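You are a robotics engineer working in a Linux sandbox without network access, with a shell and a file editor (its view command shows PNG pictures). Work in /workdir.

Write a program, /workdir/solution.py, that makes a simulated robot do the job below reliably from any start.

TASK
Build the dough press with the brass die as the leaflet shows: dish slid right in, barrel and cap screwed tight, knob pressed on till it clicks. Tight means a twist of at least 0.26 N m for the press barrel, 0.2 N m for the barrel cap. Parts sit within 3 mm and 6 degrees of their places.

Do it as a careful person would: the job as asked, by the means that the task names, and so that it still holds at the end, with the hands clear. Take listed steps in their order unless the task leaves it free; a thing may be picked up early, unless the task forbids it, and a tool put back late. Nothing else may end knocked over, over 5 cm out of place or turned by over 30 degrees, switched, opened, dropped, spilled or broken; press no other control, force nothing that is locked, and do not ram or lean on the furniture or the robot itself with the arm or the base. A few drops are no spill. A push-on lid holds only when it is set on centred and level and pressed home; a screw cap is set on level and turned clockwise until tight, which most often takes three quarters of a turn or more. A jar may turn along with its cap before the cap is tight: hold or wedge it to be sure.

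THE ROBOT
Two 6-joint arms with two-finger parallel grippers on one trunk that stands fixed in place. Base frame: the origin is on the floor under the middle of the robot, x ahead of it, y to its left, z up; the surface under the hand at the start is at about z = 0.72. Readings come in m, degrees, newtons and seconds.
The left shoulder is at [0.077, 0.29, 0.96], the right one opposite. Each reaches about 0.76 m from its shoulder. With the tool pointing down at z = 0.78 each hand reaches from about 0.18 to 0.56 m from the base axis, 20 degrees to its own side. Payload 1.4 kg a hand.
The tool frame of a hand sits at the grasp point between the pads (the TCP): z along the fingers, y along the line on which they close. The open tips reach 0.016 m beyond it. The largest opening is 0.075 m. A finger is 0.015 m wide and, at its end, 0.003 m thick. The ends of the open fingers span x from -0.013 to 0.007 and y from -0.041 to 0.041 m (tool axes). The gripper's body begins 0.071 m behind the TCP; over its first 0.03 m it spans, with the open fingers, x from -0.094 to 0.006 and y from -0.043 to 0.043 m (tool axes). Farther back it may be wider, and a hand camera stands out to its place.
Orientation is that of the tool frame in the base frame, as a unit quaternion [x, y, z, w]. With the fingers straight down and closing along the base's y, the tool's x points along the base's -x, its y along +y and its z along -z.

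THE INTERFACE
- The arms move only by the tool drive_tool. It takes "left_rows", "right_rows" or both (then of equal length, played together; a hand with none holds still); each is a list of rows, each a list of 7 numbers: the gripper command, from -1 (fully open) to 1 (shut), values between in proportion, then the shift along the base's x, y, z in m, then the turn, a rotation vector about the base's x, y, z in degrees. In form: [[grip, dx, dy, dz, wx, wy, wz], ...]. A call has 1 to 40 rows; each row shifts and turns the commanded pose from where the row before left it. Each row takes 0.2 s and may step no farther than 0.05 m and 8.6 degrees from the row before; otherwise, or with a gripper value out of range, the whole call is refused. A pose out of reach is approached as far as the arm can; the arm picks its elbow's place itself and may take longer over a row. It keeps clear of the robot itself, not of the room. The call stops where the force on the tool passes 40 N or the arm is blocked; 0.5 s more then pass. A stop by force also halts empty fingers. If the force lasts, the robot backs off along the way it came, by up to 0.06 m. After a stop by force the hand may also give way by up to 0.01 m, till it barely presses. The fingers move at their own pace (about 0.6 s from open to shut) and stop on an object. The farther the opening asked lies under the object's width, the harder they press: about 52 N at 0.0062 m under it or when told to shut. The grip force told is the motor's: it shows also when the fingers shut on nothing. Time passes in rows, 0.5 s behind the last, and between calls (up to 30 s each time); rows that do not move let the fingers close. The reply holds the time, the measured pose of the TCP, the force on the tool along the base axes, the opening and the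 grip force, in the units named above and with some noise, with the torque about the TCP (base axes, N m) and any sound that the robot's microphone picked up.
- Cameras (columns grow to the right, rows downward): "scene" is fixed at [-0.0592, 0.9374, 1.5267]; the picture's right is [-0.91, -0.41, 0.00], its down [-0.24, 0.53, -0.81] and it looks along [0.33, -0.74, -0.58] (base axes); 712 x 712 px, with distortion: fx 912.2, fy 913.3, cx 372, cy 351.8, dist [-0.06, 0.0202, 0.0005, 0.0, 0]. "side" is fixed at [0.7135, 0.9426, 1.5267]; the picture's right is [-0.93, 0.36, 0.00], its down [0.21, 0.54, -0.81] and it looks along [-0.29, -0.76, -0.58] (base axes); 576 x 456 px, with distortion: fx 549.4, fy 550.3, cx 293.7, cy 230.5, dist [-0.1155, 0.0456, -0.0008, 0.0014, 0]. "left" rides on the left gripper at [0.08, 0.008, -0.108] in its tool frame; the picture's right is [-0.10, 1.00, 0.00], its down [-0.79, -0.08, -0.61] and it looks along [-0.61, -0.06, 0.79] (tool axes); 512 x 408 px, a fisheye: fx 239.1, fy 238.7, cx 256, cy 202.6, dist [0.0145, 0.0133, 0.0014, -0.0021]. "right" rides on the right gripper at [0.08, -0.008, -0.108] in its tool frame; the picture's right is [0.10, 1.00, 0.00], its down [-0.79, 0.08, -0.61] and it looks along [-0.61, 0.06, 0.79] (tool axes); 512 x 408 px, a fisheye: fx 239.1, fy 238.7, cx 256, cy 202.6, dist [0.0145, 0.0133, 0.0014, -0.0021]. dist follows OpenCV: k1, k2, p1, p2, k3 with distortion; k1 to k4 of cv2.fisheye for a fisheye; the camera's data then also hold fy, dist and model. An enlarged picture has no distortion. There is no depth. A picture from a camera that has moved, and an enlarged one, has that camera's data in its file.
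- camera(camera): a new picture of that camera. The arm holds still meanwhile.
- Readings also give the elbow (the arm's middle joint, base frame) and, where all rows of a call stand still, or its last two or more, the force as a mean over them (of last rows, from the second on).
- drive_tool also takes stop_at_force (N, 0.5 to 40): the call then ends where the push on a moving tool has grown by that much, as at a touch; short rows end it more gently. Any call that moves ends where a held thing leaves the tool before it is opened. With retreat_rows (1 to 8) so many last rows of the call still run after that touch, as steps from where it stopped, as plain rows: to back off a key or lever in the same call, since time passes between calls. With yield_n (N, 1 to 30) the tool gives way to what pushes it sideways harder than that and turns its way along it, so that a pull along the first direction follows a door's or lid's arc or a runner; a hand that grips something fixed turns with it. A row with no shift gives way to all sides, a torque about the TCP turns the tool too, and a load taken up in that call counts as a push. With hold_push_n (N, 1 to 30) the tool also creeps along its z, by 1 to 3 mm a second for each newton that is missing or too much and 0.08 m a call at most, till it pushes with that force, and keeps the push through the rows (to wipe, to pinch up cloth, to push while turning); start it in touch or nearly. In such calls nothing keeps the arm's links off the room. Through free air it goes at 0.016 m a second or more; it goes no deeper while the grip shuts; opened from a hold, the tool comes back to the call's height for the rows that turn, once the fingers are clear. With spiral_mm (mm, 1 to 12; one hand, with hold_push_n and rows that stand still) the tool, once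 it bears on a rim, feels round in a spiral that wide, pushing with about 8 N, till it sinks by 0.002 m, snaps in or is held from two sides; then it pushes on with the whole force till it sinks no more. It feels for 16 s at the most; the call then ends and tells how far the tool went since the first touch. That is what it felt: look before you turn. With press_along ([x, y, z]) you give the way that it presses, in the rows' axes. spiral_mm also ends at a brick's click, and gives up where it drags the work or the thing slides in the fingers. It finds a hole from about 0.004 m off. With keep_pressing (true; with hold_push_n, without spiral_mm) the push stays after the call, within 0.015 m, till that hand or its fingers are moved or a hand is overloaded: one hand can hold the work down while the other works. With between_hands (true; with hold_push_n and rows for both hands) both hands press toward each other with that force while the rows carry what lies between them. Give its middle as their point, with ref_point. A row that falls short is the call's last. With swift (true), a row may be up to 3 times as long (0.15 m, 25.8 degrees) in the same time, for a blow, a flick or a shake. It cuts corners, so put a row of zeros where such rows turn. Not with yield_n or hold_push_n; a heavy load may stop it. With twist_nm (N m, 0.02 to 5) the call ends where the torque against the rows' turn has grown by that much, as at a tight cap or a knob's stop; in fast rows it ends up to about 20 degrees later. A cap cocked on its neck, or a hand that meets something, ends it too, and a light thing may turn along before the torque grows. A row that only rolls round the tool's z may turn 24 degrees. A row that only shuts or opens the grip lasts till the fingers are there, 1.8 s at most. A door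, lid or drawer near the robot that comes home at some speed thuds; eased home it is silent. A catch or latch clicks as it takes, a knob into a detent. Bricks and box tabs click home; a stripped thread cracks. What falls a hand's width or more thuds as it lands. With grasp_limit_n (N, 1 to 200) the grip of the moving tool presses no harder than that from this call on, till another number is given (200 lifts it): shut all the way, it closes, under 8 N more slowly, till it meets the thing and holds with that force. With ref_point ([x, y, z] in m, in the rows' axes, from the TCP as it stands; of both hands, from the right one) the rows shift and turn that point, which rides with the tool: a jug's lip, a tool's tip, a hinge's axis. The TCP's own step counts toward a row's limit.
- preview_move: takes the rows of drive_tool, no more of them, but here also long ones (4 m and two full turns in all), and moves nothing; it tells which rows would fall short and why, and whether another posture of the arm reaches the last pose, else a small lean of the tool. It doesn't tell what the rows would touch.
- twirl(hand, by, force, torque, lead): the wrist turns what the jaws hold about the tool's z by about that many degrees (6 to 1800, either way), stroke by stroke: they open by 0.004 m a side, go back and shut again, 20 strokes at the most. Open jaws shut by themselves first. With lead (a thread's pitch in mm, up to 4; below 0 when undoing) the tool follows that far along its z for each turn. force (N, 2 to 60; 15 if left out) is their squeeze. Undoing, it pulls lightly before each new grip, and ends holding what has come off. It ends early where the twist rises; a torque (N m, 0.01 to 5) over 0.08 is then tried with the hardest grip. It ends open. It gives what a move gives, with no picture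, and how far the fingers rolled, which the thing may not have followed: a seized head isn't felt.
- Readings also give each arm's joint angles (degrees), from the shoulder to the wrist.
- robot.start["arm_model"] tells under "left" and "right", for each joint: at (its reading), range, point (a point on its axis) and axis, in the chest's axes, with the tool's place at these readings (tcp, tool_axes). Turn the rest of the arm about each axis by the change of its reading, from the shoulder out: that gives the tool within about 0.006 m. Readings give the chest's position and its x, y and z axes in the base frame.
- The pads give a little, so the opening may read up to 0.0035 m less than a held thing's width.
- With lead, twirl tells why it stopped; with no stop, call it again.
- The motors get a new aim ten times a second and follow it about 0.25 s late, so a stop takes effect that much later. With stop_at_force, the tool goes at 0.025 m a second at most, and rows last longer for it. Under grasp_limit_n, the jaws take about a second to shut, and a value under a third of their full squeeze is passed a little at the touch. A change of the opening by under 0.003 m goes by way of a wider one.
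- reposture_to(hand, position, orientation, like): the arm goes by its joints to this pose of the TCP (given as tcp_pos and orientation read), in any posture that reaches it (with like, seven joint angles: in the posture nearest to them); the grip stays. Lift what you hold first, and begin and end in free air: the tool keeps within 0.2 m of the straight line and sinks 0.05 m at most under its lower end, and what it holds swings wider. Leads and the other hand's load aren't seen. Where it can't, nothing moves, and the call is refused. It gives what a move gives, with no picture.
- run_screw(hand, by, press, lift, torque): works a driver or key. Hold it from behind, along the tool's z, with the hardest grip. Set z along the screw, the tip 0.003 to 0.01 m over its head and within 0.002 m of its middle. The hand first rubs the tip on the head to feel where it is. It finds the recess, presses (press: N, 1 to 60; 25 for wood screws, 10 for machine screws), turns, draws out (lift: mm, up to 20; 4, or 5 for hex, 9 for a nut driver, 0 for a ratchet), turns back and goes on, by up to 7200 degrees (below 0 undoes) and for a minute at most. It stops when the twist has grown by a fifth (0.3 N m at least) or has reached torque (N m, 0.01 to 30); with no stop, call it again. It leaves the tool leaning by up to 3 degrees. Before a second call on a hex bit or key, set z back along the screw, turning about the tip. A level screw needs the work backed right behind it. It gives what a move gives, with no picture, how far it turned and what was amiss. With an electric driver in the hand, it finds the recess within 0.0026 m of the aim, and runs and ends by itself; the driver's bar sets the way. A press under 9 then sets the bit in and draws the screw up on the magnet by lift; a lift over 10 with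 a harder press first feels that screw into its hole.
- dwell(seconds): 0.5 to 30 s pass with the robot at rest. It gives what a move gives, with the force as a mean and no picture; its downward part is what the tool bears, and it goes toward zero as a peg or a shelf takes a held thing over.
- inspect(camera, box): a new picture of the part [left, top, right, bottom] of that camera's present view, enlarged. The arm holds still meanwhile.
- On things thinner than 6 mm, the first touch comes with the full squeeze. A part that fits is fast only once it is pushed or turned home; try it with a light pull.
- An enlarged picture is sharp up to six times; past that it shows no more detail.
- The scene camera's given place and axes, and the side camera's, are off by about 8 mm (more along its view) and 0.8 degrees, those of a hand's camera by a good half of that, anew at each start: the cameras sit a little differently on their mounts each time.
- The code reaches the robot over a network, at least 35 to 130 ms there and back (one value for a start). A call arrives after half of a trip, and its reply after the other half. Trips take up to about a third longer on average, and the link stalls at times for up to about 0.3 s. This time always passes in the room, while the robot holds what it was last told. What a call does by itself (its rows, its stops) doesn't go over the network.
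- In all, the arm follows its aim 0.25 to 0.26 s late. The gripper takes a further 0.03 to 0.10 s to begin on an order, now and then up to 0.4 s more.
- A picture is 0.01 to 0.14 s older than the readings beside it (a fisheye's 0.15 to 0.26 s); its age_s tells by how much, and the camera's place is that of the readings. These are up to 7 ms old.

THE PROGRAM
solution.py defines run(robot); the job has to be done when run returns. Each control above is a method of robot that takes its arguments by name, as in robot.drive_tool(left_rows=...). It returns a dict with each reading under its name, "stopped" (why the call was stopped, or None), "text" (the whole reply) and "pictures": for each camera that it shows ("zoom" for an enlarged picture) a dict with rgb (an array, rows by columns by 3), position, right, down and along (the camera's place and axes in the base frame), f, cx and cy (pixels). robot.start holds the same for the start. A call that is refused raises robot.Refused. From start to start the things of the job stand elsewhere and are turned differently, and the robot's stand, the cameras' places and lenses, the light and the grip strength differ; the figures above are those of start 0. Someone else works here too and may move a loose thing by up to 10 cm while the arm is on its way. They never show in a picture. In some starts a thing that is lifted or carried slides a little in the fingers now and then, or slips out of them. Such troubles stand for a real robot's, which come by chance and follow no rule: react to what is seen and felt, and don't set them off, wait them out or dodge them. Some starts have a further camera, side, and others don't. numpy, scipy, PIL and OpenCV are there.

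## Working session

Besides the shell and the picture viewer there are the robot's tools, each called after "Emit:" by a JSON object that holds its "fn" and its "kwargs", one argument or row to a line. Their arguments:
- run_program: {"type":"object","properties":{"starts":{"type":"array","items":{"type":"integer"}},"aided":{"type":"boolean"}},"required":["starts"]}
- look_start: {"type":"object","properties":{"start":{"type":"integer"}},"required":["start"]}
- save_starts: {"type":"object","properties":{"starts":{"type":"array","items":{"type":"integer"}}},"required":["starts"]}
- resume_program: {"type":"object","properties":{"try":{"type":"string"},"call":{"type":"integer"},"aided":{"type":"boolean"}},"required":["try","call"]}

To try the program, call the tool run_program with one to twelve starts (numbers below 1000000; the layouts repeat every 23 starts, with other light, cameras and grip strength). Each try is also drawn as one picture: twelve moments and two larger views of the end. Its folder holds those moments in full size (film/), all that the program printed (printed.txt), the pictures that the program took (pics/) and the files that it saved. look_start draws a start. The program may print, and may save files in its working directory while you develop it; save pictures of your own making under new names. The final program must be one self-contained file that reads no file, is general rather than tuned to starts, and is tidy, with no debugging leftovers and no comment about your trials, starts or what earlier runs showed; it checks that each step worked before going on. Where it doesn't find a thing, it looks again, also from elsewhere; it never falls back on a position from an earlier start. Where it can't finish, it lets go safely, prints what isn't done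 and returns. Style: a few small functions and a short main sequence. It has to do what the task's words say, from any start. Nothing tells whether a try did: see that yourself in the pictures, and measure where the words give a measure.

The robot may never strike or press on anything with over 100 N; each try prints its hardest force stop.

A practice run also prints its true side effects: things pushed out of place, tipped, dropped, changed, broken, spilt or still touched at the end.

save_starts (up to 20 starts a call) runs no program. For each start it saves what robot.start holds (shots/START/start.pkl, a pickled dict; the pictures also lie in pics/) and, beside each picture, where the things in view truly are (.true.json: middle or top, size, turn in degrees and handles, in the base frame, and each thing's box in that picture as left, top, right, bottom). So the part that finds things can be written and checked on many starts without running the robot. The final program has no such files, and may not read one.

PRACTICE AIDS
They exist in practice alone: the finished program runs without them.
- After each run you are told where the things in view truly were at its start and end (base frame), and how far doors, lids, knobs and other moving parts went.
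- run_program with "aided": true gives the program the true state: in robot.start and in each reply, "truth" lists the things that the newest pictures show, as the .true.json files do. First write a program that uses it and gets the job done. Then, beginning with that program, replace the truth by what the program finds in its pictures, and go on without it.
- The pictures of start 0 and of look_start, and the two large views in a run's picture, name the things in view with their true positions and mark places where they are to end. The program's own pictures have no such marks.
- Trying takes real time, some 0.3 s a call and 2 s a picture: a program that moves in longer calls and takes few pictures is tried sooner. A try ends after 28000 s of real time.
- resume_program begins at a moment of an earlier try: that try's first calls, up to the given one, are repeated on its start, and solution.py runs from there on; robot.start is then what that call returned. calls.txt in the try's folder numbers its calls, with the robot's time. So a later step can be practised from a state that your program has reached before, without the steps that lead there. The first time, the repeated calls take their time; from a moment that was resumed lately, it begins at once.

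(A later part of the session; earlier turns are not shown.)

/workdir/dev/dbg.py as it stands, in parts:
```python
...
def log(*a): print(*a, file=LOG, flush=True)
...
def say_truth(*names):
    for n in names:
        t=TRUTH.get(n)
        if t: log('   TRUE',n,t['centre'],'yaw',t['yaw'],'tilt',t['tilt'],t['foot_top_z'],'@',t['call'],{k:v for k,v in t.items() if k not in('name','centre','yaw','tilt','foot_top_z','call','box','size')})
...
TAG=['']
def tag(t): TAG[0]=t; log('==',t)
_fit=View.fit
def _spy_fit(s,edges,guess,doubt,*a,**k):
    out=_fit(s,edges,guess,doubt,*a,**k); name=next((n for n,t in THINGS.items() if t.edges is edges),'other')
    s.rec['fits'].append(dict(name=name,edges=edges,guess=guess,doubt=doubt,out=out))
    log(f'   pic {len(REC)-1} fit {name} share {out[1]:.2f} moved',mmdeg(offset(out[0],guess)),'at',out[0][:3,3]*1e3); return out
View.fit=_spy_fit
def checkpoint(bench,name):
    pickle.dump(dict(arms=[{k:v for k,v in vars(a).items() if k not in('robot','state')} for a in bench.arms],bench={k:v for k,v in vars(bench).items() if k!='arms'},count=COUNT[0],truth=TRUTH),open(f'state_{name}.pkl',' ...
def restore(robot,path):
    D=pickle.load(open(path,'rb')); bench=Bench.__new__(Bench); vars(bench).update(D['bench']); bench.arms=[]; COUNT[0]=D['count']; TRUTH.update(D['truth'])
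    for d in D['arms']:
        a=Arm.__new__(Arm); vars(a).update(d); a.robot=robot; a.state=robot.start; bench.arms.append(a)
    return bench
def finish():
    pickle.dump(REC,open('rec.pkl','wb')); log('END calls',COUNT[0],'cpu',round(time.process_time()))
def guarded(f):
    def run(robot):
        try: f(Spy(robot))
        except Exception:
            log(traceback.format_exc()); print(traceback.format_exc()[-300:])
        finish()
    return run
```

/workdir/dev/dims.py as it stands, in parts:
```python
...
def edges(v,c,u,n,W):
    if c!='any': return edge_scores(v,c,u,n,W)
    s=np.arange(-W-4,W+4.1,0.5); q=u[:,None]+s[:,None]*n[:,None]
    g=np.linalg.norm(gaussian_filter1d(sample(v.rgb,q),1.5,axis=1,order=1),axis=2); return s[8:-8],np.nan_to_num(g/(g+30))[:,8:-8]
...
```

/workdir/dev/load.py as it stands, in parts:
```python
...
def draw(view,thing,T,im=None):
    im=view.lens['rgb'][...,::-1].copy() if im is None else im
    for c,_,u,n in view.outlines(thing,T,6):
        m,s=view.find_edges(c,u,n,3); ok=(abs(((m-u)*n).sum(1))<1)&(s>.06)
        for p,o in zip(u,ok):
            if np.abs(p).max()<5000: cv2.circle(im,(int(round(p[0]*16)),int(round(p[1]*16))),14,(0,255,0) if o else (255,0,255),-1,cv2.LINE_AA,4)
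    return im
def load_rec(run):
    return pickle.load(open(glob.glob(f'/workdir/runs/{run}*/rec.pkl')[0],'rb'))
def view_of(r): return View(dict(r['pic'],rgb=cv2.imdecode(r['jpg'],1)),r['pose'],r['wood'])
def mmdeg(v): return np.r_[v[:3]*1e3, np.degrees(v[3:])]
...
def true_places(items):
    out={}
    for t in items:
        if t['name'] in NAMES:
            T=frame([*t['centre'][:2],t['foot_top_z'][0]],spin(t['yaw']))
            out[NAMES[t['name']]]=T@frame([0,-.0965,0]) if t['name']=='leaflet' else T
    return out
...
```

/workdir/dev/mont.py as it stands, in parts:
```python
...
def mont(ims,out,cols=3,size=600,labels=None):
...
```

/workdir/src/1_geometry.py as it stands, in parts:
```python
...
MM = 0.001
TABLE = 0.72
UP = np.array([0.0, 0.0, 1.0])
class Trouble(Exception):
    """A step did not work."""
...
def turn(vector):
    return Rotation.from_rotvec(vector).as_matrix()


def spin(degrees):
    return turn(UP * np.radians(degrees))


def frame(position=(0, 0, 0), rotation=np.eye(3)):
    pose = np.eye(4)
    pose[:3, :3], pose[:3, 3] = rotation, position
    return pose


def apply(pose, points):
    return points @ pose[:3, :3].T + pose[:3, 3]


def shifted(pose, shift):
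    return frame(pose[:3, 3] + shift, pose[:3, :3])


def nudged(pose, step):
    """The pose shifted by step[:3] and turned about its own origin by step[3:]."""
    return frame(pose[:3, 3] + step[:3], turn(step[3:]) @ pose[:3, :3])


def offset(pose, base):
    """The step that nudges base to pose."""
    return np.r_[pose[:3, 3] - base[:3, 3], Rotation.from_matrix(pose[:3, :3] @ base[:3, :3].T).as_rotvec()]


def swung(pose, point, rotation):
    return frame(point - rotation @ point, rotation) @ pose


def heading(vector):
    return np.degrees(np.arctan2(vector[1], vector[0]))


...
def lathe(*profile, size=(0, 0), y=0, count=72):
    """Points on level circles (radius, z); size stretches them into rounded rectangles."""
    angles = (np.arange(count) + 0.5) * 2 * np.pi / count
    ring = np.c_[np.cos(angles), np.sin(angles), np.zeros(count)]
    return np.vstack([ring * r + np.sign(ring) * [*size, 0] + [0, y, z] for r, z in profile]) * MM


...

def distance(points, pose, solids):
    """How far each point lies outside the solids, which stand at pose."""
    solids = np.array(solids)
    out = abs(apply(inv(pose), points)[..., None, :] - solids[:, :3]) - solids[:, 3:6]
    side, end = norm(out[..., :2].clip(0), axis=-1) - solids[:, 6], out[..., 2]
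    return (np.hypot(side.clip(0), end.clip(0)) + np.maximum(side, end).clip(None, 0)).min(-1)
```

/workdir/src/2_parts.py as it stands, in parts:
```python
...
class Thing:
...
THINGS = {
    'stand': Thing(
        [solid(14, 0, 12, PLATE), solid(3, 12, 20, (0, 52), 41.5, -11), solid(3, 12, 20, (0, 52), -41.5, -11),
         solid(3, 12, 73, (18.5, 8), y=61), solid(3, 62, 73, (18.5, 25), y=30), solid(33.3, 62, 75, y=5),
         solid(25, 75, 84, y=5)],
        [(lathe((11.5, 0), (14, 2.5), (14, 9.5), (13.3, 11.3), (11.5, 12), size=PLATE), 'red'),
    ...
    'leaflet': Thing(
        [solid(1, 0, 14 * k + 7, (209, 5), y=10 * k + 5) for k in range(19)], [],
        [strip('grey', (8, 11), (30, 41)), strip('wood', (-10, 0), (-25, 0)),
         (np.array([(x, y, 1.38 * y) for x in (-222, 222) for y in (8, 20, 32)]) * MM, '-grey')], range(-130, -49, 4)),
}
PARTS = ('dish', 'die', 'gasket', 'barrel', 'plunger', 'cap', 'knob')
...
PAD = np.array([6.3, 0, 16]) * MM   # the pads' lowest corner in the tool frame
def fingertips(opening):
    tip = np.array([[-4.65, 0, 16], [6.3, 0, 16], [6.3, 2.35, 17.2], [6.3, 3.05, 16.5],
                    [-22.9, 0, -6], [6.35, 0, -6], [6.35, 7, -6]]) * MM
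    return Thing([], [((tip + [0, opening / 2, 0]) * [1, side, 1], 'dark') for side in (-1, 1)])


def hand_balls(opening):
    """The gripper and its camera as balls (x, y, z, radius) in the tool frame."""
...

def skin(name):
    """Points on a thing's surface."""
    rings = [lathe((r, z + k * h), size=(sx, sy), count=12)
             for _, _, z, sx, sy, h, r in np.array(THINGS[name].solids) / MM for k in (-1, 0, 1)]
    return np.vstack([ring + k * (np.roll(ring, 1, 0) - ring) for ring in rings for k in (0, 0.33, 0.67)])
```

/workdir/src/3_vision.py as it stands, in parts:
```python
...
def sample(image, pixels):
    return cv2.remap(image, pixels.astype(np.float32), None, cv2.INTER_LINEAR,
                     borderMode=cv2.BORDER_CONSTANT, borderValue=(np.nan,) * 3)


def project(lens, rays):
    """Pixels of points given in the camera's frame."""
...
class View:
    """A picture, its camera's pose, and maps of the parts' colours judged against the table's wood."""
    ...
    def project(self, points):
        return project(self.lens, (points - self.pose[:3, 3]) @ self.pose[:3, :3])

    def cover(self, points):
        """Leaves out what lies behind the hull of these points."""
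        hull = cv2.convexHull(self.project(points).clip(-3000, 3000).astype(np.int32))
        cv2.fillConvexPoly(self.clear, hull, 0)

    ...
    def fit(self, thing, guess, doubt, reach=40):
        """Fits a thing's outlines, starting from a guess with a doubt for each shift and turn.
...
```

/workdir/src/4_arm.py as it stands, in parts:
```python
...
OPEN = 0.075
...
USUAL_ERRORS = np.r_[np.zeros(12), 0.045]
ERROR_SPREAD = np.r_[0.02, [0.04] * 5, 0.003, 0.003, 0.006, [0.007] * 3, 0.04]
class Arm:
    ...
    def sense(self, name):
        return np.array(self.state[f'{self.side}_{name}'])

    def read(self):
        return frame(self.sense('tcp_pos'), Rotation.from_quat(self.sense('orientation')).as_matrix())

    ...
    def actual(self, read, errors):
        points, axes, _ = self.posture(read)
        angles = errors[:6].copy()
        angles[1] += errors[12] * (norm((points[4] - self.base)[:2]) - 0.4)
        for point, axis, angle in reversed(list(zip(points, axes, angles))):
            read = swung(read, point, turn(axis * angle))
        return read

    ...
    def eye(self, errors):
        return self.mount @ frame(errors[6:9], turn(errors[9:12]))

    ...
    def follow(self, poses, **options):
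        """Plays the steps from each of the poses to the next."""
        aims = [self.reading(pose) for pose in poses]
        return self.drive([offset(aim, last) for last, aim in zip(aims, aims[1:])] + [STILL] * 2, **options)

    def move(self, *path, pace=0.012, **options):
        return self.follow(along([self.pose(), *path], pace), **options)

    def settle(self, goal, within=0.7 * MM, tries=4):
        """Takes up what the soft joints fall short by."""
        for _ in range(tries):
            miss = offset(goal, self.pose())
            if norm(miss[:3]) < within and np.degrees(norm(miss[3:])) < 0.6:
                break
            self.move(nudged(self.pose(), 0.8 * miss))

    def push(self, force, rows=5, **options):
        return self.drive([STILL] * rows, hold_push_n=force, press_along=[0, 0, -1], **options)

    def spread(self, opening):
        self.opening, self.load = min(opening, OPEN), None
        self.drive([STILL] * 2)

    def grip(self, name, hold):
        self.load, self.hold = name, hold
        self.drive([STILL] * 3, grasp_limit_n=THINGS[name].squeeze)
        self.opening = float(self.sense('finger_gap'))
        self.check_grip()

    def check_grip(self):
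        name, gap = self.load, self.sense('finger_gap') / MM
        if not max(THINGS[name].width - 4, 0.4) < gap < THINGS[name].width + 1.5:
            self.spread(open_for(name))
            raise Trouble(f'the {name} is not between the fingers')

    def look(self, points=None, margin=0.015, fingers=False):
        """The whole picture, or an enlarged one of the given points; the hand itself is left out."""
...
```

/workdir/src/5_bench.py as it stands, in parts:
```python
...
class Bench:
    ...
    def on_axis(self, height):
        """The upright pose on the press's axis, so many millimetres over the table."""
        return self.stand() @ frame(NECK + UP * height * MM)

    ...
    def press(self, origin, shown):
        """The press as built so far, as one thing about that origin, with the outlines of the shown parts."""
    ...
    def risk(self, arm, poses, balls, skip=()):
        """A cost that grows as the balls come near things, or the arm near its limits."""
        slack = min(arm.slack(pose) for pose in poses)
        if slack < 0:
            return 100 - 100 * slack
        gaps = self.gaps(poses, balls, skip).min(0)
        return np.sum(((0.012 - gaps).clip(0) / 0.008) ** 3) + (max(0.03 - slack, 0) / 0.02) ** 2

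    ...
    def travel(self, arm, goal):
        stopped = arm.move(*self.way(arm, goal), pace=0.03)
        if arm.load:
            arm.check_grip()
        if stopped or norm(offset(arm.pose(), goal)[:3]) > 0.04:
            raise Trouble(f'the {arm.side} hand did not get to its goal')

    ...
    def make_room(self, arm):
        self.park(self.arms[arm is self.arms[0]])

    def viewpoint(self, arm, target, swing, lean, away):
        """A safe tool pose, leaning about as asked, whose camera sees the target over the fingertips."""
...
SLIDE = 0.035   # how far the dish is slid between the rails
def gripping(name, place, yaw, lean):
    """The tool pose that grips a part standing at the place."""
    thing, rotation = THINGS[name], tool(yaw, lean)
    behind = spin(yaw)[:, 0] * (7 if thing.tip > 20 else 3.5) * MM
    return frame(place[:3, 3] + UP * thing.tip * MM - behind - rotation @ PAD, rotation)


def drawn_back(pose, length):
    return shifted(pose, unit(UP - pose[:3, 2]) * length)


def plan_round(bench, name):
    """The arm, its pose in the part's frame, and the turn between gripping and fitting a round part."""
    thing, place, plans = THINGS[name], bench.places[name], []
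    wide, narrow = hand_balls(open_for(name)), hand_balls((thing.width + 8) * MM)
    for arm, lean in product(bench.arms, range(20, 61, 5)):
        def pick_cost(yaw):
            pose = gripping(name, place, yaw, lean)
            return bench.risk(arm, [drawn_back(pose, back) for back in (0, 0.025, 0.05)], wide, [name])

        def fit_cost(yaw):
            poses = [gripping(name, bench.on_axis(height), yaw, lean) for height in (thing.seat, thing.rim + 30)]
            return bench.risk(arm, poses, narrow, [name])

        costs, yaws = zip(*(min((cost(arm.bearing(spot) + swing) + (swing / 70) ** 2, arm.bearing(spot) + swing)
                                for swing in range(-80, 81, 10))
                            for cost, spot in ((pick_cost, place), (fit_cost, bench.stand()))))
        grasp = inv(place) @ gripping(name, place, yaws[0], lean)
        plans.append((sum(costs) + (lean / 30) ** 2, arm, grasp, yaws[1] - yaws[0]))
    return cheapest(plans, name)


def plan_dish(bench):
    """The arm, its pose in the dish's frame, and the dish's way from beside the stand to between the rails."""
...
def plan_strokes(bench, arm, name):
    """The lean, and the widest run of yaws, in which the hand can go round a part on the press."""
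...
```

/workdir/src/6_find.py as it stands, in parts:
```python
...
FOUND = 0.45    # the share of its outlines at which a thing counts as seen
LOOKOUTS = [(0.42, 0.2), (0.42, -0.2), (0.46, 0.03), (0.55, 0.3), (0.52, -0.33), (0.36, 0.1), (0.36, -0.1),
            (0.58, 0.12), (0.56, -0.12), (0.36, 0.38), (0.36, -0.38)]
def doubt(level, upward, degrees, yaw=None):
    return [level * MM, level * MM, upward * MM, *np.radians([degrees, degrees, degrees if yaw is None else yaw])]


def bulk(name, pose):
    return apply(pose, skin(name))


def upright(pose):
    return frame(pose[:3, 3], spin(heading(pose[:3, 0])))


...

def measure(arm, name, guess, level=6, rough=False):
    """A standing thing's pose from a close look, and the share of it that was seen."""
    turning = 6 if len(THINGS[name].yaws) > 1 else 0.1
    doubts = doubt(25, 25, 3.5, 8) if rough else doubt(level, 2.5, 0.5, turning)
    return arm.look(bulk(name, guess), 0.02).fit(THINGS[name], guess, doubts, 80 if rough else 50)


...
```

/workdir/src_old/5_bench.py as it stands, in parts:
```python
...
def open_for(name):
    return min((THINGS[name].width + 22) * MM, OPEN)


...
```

View /workdir/v/a.png

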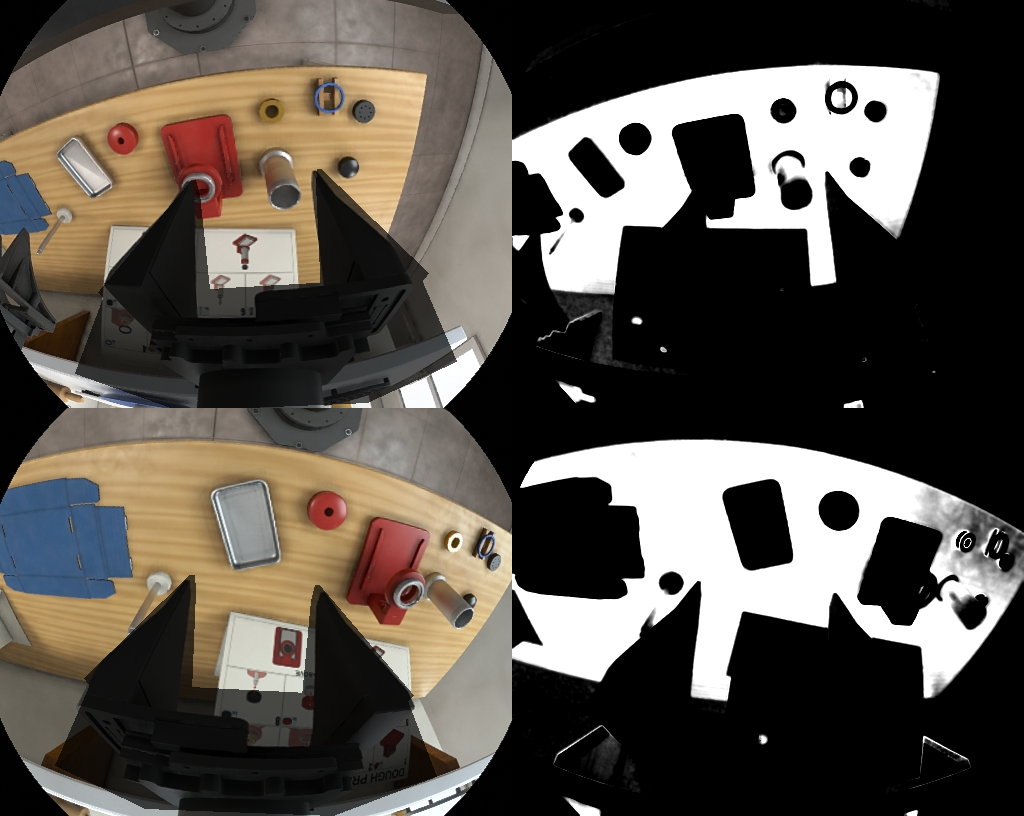

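```bash
cd /workdir && cat >> src/6_find.py <<'E'
def rest_under(view, gasket):
    """The rest's pose: the turn in which its bars show the sharpest edges."""
    def sharpness(rest):
        bars = np.array([[(x, y, 12) for y in range(-30, 31, 2)] for x in (-17, -9, 9, 17)]) * MM
        sides = [sample(view.rgb, view.project(apply(rest, bars + [x * MM, 0, 0]))) for x in (-0.9, 0.9)]
        return np.nan_to_num(norm(sides[0] - sides[1], axis=-1)).clip(0, 25).sum()

    return max((frame(gasket[:3, 3] - 0.012 * UP, spin(yaw)) for yaw in range(0, 180, 2)), key=sharpness)


def identify(bench, arm, name, guess, whole):
    """Takes a close look at a likely place, and notes what stands there."""
    view = whole if name == 'leaflet' else arm.look(bulk(name, guess), 0.02)
    rough = 'stand' not in bench.places
    fits = {other: view.fit(THINGS[other], guess, doubt(25, 25, 3.5, 10) if rough else standing(other), 50)
            for other in (LOOK_ALIKE if name in LOOK_ALIKE else [name])}
    name = max(fits, key=lambda other: fits[other][1])
    pose, share = fits[name]
    if share > FOUND and name not in bench.places:
        bench.places[name] = frame([*pose[:2, 3], guess[2, 3]], upright(pose)[:3, :3])
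        if guess[2, 3] > TABLE:
            bench.places['rest'] = rest_under(view, pose)


def search(bench, needed, also=()):
    """Looks from one lookout after another till the needed things are found."""
    for x, y in LOOKOUTS:
        if all(name in bench.places for name in needed):
            return
        arm = bench.arms[y < 0]
        bench.make_room(arm)
        bench.travel(arm, bench.viewpoint(arm, frame([x, y, TABLE]), 0, 15, 0.4))
        whole = arm.look()
        for name in (*needed, *also):
            for guess in candidates(whole, name) if name not in bench.places else ():
                free = all(distance(guess[:3, 3] + 0.005 * UP, pose, THINGS[other].solids) > 0.01
                           for other, pose in bench.places.items() if other != 'rest')
                if free and name not in bench.places and norm(guess[:2, 3] - [x, y]) < 0.3:
                    identify(bench, arm, name, guess, whole)
    missing = [name for name in needed if name not in bench.places]
    if missing:
        raise Trouble(f'the {missing[0]} was not found')


# ---------------------------------------------------------------- calibration

def solve_errors(bench, stand_sights, finger_sights):
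    """Finds both arms' errors, and the stand's place, that explain all sights; returns the worst miss."""
    first, lift = bench.stand(), frame(UP * 0.06)
    tips = np.array([PAD + [0, side * OPEN / 2, 0] for side in (-1, 1)])

    def unpack(values):
        errors = USUAL_ERRORS + values[3:].reshape(2, -1) * ERROR_SPREAD
        return dict(zip(bench.arms, errors)), nudged(first, np.r_[values[:2] * 0.1, 0, 0, 0, values[2]])

    def misses(values):
        errors, stand = unpack(values)
        rows = [offset(arm.actual(read, errors[arm]) @ arm.eye(errors[arm]) @ seen @ lift, stand @ lift)
                / doubt(1, 1, 0.3) for arm, read, seen in stand_sights]
        rows += [(apply(arm.eye(errors[arm]) @ seen, tips) - tips).ravel() / (0.4 * MM) for arm, seen in finger_sights]
        return np.concatenate([*rows, values])

    result = least_squares(misses, np.zeros(3 + 2 * len(USUAL_ERRORS)), method='lm', max_nfev=150)
    errors, bench.places['stand'] = unpack(result.x)
    for arm in bench.arms:
        arm.errors = errors[arm]
    return abs(result.fun).max()


def calibrate(bench):
    """Has each hand look at the stand from several sides, and at its own fingertips."""
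    stand_sights, finger_sights, worst = [], [], np.inf
    views = (0, 12, 0.34), (40, 25, 0.33), (0, 40, 0.35), (-40, 25, 0.32), (0, 10, 0.28), (20, 20, 0.38), (-20, 30, 0.38)
    for arm in bench.arms:
        bench.make_room(arm)
        for swing, lean, away in views:
            bench.travel(arm, bench.viewpoint(arm, bench.on_axis(30), swing, lean, away))
            if sum(sight[0] is arm for sight in finger_sights) < 2:
                tips = fingertips(float(arm.sense('finger_gap')))
                view = arm.look(apply(arm.pose(), np.vstack([points for points, _ in tips.edges])), 0.012, fingers=True)
                pose, share = view.fit(tips, arm.pose(), doubt(5, 5, 0.5), 50)
                if share > FOUND:
                    finger_sights.append((arm, inv(view.pose) @ pose))
            view = arm.look(bulk('stand', bench.stand()), 0.02)
            pose, share = view.fit(THINGS['stand'], bench.stand(), doubt(20, 20, 3.5, 6), 80)
            if share > FOUND:
                stand_sights.append((arm, arm.read(), inv(view.pose) @ pose))
                worst = solve_errors(bench, stand_sights, finger_sights)
            if sum(sight[0] is arm for sight in stand_sights) == 5:
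                break
        else:
            worst = np.inf
        if worst > 4:
            del bench.places['stand']
            raise Trouble(f'the {arm.side} arm could not be calibrated')


E
python3 - <<'E'
s=open('/workdir/src/6_find.py').read()
a=s.index('def measure('); b=s.index('def rest_under')
s=s[:a]+'''def standing(name):
    """The doubt about the pose of a thing that stands on the table."""
    return doubt(8, 2.5, 0.5, 8 if len(THINGS[name].yaws) > 1 else 0.1)


def locate(bench, arm, name):
    """Measures a loose thing afresh; forgets its place if it is no longer there."""
    place = bench.places.pop(name)
    pose, share = arm.look(bulk(name, place), 0.02).fit(THINGS[name], place, standing(name), 50)
    if share < FOUND:
        raise Trouble(f'the {name} is not where it was')
    bench.places[name] = upright(pose)


'''+s[b:]
s=s.replace("LOOKOUTS = [","LOOK_ALIKE = ('knob', 'noodle die')\nLOOKOUTS = [")
open('/workdir/src/6_find.py','w').write(s)
s=open('/workdir/src/2_parts.py').read()
s=s.replace("""for k in range(19)], [],
""","""for k in range(19)],
        [(np.array([(x, y, 1.38 * y + 1) for x in (-210, 210) for y in (0, 190)]) * MM, 'grey')],
""")
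open('/workdir/src/2_parts.py','w').write(s)
s=open('/workdir/src/5_bench.py').read()
s=s.replace("""            return bench.risk(arm, [drawn_back(pose, back) for back in (0, 0.025, 0.05)], wide, [name])
""","""            return bench.risk(arm, [drawn_back(pose, back) for back in (0, 0.025, 0.05)], both, [name])
""").replace("""    wide, narrow = hand_balls(open_for(name)), hand_balls((thing.width + 8) * MM)
""","""    both = np.vstack([hand_balls(open_for(name)), hand_balls(thing.width * MM)[:16]])
    narrow = hand_balls((thing.width + 8) * MM)
""")
open('/workdir/src/5_bench.py','w').write(s)
E
cat > src/7_steps.py <<'E'
# ---------------------------------------------------------------- the steps

def pick(bench, arm, name, grasp):
    """Grips a part with the tool at grasp in the part's frame, and lifts it."""
    planned = bench.places[name]
    bench.make_room(arm)
    arm.opening = open_for(name)
    bench.travel(arm, drawn_back(planned @ grasp, 0.05))
    for back in (0.015, 0):
        locate(bench, arm, name)
        if norm(offset(bench.places[name], planned)[:3]) > 0.015:
            raise Trouble(f'the {name} has been moved')
        goal = drawn_back(bench.places[name] @ grasp, back)
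        arm.move(goal, pace=0.008)
        arm.settle(goal)
    bench.taken_from = bench.places.pop(name)
    arm.grip(name, inv(arm.pose()) @ bench.taken_from)
    arm.move(shifted(arm.pose(), UP * 0.025), pace=0.008)
    arm.check_grip()


def let_go(arm):
    arm.spread(arm.opening + 0.014)
    arm.move(drawn_back(arm.pose(), 0.015), drawn_back(arm.pose(), 0.05), pace=0.008)


def see_press(bench, view, height, doubts):
    """Corrects the stand's place from a view of the press at about that height."""
    origin = bench.on_axis(height)
    pose, share = view.fit(bench.press(origin, ['stand', *bench.built]), origin, doubts)
    if share < FOUND - 0.15:
        raise Trouble('the press is not where it was')
    bench.places['stand'] = upright(pose) @ inv(origin) @ bench.stand()


def line_up(bench, arm, height, doubts):
    """Measures the held part, and the press under it, in one picture."""
    name, held = arm.load, arm.held()
    lower_end = skin(name)[skin(name)[:, 2] < 0.03]
    view = arm.look(np.vstack([apply(held, lower_end), apply(bench.on_axis(height), lathe((30, 0)))]), 0.006)
    pose, share = view.fit(THINGS[name], held, doubt(4, 4, 4, 4 if name == 'dish' else 0.1))
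    if share < FOUND:
        raise Trouble(f'the {name} does not sit in the fingers as it should')
    arm.hold = inv(arm.pose()) @ pose
    for part in THINGS[name].solids:
        view.cover(apply(pose, surface(part)))
    see_press(bench, view, height, doubts)


def over(bench, arm, height, by=0):
    """The tool pose that holds the part upright on the press's axis, turned by so many degrees."""
    rotation = spin(by) @ arm.held()[:3, :3]
    return frame(bench.on_axis(height)[:3, 3], turn(np.cross(rotation[:, 2], UP)) @ rotation) @ inv(arm.hold)


def held_height(bench, arm):
    return (arm.held()[2, 3] - bench.stand()[2, 3]) / MM


def put_on(bench, arm, by):
    """Sets the held part on the press, feeling for its place if it does not go down at once."""
    name, thing = arm.load, THINGS[arm.load]
    sight = {'cap': 184, 'knob': 188}.get(name, thing.rim)
    bench.travel(arm, over(bench, arm, thing.rim + 30, by))
    line_up(bench, arm, sight, doubt(6, 3, 0.4, 4))
    for _ in range(3):
        arm.move(over(bench, arm, thing.rim + 5))
        arm.settle(over(bench, arm, thing.rim + 5))
        line_up(bench, arm, sight, doubt(1, 1, 0.4, 2))
        arm.settle(over(bench, arm, thing.rim + 4), 0.5 * MM)
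        for height in sorted({thing.rim - 8, sight + 4, thing.rest + 4, thing.rest}, reverse=True):
            if thing.rest <= height < thing.rim:
                arm.move(over(bench, arm, height), pace=0.004)
                if held_height(bench, arm) > height + 4:
                    break
        arm.push(4)
        if held_height(bench, arm) > thing.rest + 2:
            arm.push(8, spiral_mm=4)
        arm.check_grip()
        if held_height(bench, arm) < thing.rest + 2:
            return
    raise Trouble(f'the {name} does not go into its place')


def slide_dish(bench, arm, flip, entry):
    arm.hold = arm.hold @ flip

    def carrying(*spot):
        return bench.home('dish') @ frame(spot) @ inv(arm.hold)

    bench.travel(arm, carrying(*entry))
    line_up(bench, arm, 12, doubt(6, 3, 0.4, 4))
    arm.move(carrying(0, -SLIDE, 0.022))
    arm.settle(carrying(0, -SLIDE, 0.014))
    line_up(bench, arm, 12, doubt(2, 2, 0.4, 2))
    arm.settle(carrying(0, -SLIDE, 0.012), 0.5 * MM)
    arm.move(carrying(0, -SLIDE, 0), pace=0.004)
    if held_height(bench, arm) > 16:
        raise Trouble('the dish does not go between the rails')
    arm.move(carrying(0, 0.004, 0), pace=0.004)
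    arm.settle(carrying(0, 0.002, 0), tries=1)
    arm.check_grip()


def stroke(arm, axis, degrees, **options):
    """Turns the hand clockwise round an upright axis."""
    start = arm.pose()
    turns = np.linspace(0, -degrees, int(np.ceil(degrees / 5)) + 1)
    return arm.follow([swung(start, axis, spin(angle)) for angle in turns], **options)


def is_tight(arm, axis, running):
    """Goes on by a few degrees at a time; tells whether the twist grows to well over what is asked."""
    for _ in range(6):
        if arm.sense('wrist_torque')[2] - running > 0.5:
            return True
        stroke(arm, axis, 2.5)
    return False


def screw(bench, arm, name):
    """Turns the held part clockwise, stroke by stroke, till it is tight."""
    thing, (lean, first, last) = THINGS[name], plan_strokes(bench, arm, name)
    hold, height = arm.hold, thing.rest
    for _ in range(1600 // int(first - last)):
        axis, left = bench.on_axis(0)[:3, 3], (heading(-arm.pose()[:3, 0]) - last + 180) % 360 - 180
        if left > 5 and stroke(arm, axis, left, twist_nm=0.25) and is_tight(arm, axis, 0):
            return
        height = max(height - max(left, 0) / 180, thing.seat)
        arm.spread((thing.width + 16) * MM)
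        poses = [gripping(name, bench.on_axis(height), yaw, lean) for yaw in np.linspace(last, first, 7)]
        arm.move(*poses)
        arm.settle(poses[-1], tries=2)
        arm.grip(name, inv(arm.pose()) @ bench.on_axis(height))
    raise Trouble(f'the {name} does not come tight')


def press_knob(bench, arm):
    for force in (10, 15, 20, 25, 30):
        arm.push(force, 8)
        if 'click' in arm.state['text']:
            return
    raise Trouble('the knob does not click')


def check_home(bench, arm, name):
    """Looks whether a part that has been let go sits in its place."""
    home = bench.home(name)
    view = arm.look(bulk(name, home), 0.012)
    pose, share = view.fit(bench.press(home, [name]), home, doubt(2, 2, 2, 2 if name == 'dish' else 0.1), 20)
    miss = offset(pose, home)
    if share < FOUND or norm(miss[:3]) > 2.5 * MM or np.degrees(norm(miss[3:])) > 4:
        raise Trouble(f'the {name} does not sit in its place')


def fit_part(bench, name):
    search(bench, ['stand', name])
    arm, grasp, plan = plan_dish(bench) if name == 'dish' else plan_round(bench, name)
    pick(bench, arm, name, grasp)
    if name == 'dish':
        slide_dish(bench, arm, *plan)
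    else:
        put_on(bench, arm, plan)
    if name in ('barrel', 'cap'):
        screw(bench, arm, name)
    if name == 'knob':
        press_knob(bench, arm)
    let_go(arm)
    check_home(bench, arm, name)
    bench.built.append(name)


def prepare(bench):
    search(bench, ['stand'])
    calibrate(bench)
    search(bench, PARTS, ['noodle die', 'leaflet'])
    bench.floor = TABLE


E
python3 - <<'E'
s=open('/workdir/src/2_parts.py').read()
a=s.index('def skin(')
s=s[:a]+'''def skin(name):
    return np.vstack([surface(part) for part in THINGS[name].solids])


'''
open('/workdir/src/2_parts.py','w').write(s)
s=open('/workdir/src/1_geometry.py').read()
s=s.replace('''def distance(''','''def surface(part):
    """Points on a solid's side."""
    x, y, z, *size, half, radius = part / MM
    rings = [lathe((radius, z + k * half), size=size, y=y, count=16) + [x * MM, 0, 0] for k in (-1, 0, 1)]
    return np.vstack([ring + k * (np.roll(ring, 1, 0) - ring) for ring in rings for k in (0, 0.33, 0.67)])


def distance(''')
open('/workdir/src/1_geometry.py','w').write(s)

s=open('/workdir/dev/dbg.py').read()
a=s.index('_fit=View.fit'); b=s.index('def checkpoint')
s=s[:a]+'''_fit=View.fit
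def _spy_fit(s,thing,guess,doubt,*a,**k):
    out=_fit(s,thing,guess,doubt,*a,**k); name=next((n for n,t in THINGS.items() if t is thing),'other')
    s.rec['fits'].append(dict(name=name,thing=(thing.solids,thing.edges),guess=guess,doubt=doubt,out=out,args=a,clear=np.packbits(s.clear>0)))
    tp=true_places().get(name); e=''
    if tp is not None and 'stand' in BENCH[0].places: e='err '+str(((out[0]-tp)[:3,3]-(BENCH[0].stand()-true_places()['stand'])[:3,3]).round(4)*1e3)
    log(f'   pic {len(REC)-1} fit {name} share {out[1]:.2f} moved',mmdeg(offset(out[0],guess)).round(1),'at',(out[0][:3,3]*1e3).round(1),e); return out
View.fit=_spy_fit
BENCH=[None]
_binit=Bench.__init__
def _spy_binit(s,r): _binit(s,r); BENCH[0]=s
Bench.__init__=_spy_binit
def _wrap(n):
    f=globals().get(n)
    if f is None: return
    def g(*a,**k):
        what=[x for x in a if isinstance(x,(str,list,tuple)) and len(str(x))<30]; old=TAG[0]; tag(n+' '+' '.join(map(str,what)) if what else n)
        try:
            r=f(*a,**k)
            if n.startswith('plan_'): log('   ->',[x.side if isinstance(x,Arm) else (x if not isinstance(x,np.ndarray) else 'lean %.0f yaw %.0f'%(np.degrees(np.arccos(-x[2,2])),heading(-x[:3,0]))) for x in r][:3] if n!='plan_dish' else (r[0].side,r[1][:3,3],r[2][1]))
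            if n in('put_on','slide_dish','screw','press_knob','check_home'): say_truth(*[x for x in ('stand',BENCH[0].arms[0].load or BENCH[0].arms[1].load or a[-1]) if isinstance(x,str)])
            return r
        except Trouble as t:
            if not getattr(t,'said',0): log('TROUBLE',t); t.said=1
            raise
        finally: TAG[0]=old
    globals()[n]=g
for _n in 'search calibrate pick put_on slide_dish screw press_knob check_home plan_round plan_dish plan_strokes let_go recover set_down'.split(): _wrap(_n)
_hh=held_height
def held_height(b,a):
    h=_hh(b,a); log('   height %.1f lateral'%h,((a.held()[:2,3]-b.on_axis(0)[:2,3])*1e3).round(1)); return h
_cheap=cheapest
def cheapest(plans,name):
    log('   cost',name,round(min([p[0] for p in plans]+[999]),1)); return _cheap(plans,name)
_solve=solve_errors
def solve_errors(*a):
    w=_solve(*a); log('   worst %.1f'%w); return w
'''+s[b:]
s=s.replace("bench.arms.append(a)\n","bench.arms.append(a)\n    BENCH[0]=bench\n")
open('/workdir/dev/dbg.py','w').write(s)
E
cat > dev/show.py <<'E'
# show.py run out cols size [raw] indices/tags
exec(open('/workdir/dev/load.py').read())
R=load_rec(sys.argv[1]); out,cols,size=sys.argv[2],int(sys.argv[3]),int(sys.argv[4]); sel=sys.argv[5:]; ims=[];lab=[]
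for i,r in enumerate(R):
    if str(i) in sel or r['tag'] in sel or any('-' in s and s[0].isdigit() and int(s.split('-')[0])<=i<=int(s.split('-')[1]) for s in sel):
        v=view_of(r); im=v.lens['rgb'][...,::-1].copy()
        if 'raw' not in sel:
            for f in r['fits']:
                v.clear=np.unpackbits(f['clear'])[:v.clear.size].reshape(v.clear.shape).astype(np.float32); draw(v,Thing(*f['thing']),f['out'][0],im)
        ims.append(im); lab.append(f"{i} #{r['call']} {r['tag']} "+' '.join(f"{f['name'][:3]} {f['out'][1]:.2f}" for f in r['fits']))
mont(ims,out,cols,size,lab)
E
cat > dev/e5.py <<'E'
# data for the search: lookouts and zooms of everything, with the stand's rough place from the truth
@guarded
def run(robot):
    bench=Bench(robot)
    try: search(bench,['stand'])
    except Trouble: pass
    T=true_places(); log('stand found',mmdeg(offset(bench.places.get('stand',np.eye(4)),T['stand'])))
    if 'stand' not in bench.places or norm(offset(bench.stand(),T['stand'])[3:])>0.3: bench.places['stand']=T['stand']
    calibrate(bench); T=true_places(); checkpoint(bench,'calib')
    d=bench.stand()[:3,3]-T['stand'][:3,3]; log('gauge',d*1e3); pickle.dump({n:shifted(p,d) for n,p in T.items()},open('places.pkl','wb'))
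    for x,y in LOOKOUTS[:5]:
        arm=bench.arms[y<0]; bench.make_room(arm); bench.travel(arm,bench.viewpoint(arm,frame([x,y,TABLE]),0,15,0.4)); tag(f'whole {x} {y}'); v=arm.look(); v.rec['clear']=np.packbits(v.clear>0)
        if abs(y)==0.2:
            for n,p in T.items():
                if n not in('rest','leaflet','stand') and (p[1,3]>T['stand'][1,3])==(y>0):
                    tag('zoom '+n); p=shifted(p,d); arm.look(bulk(n,p),0.02).fit(THINGS[n],p,standing(n),50)
E
./build.sh dev/e5.py
```

```text
1150 solution.py
```

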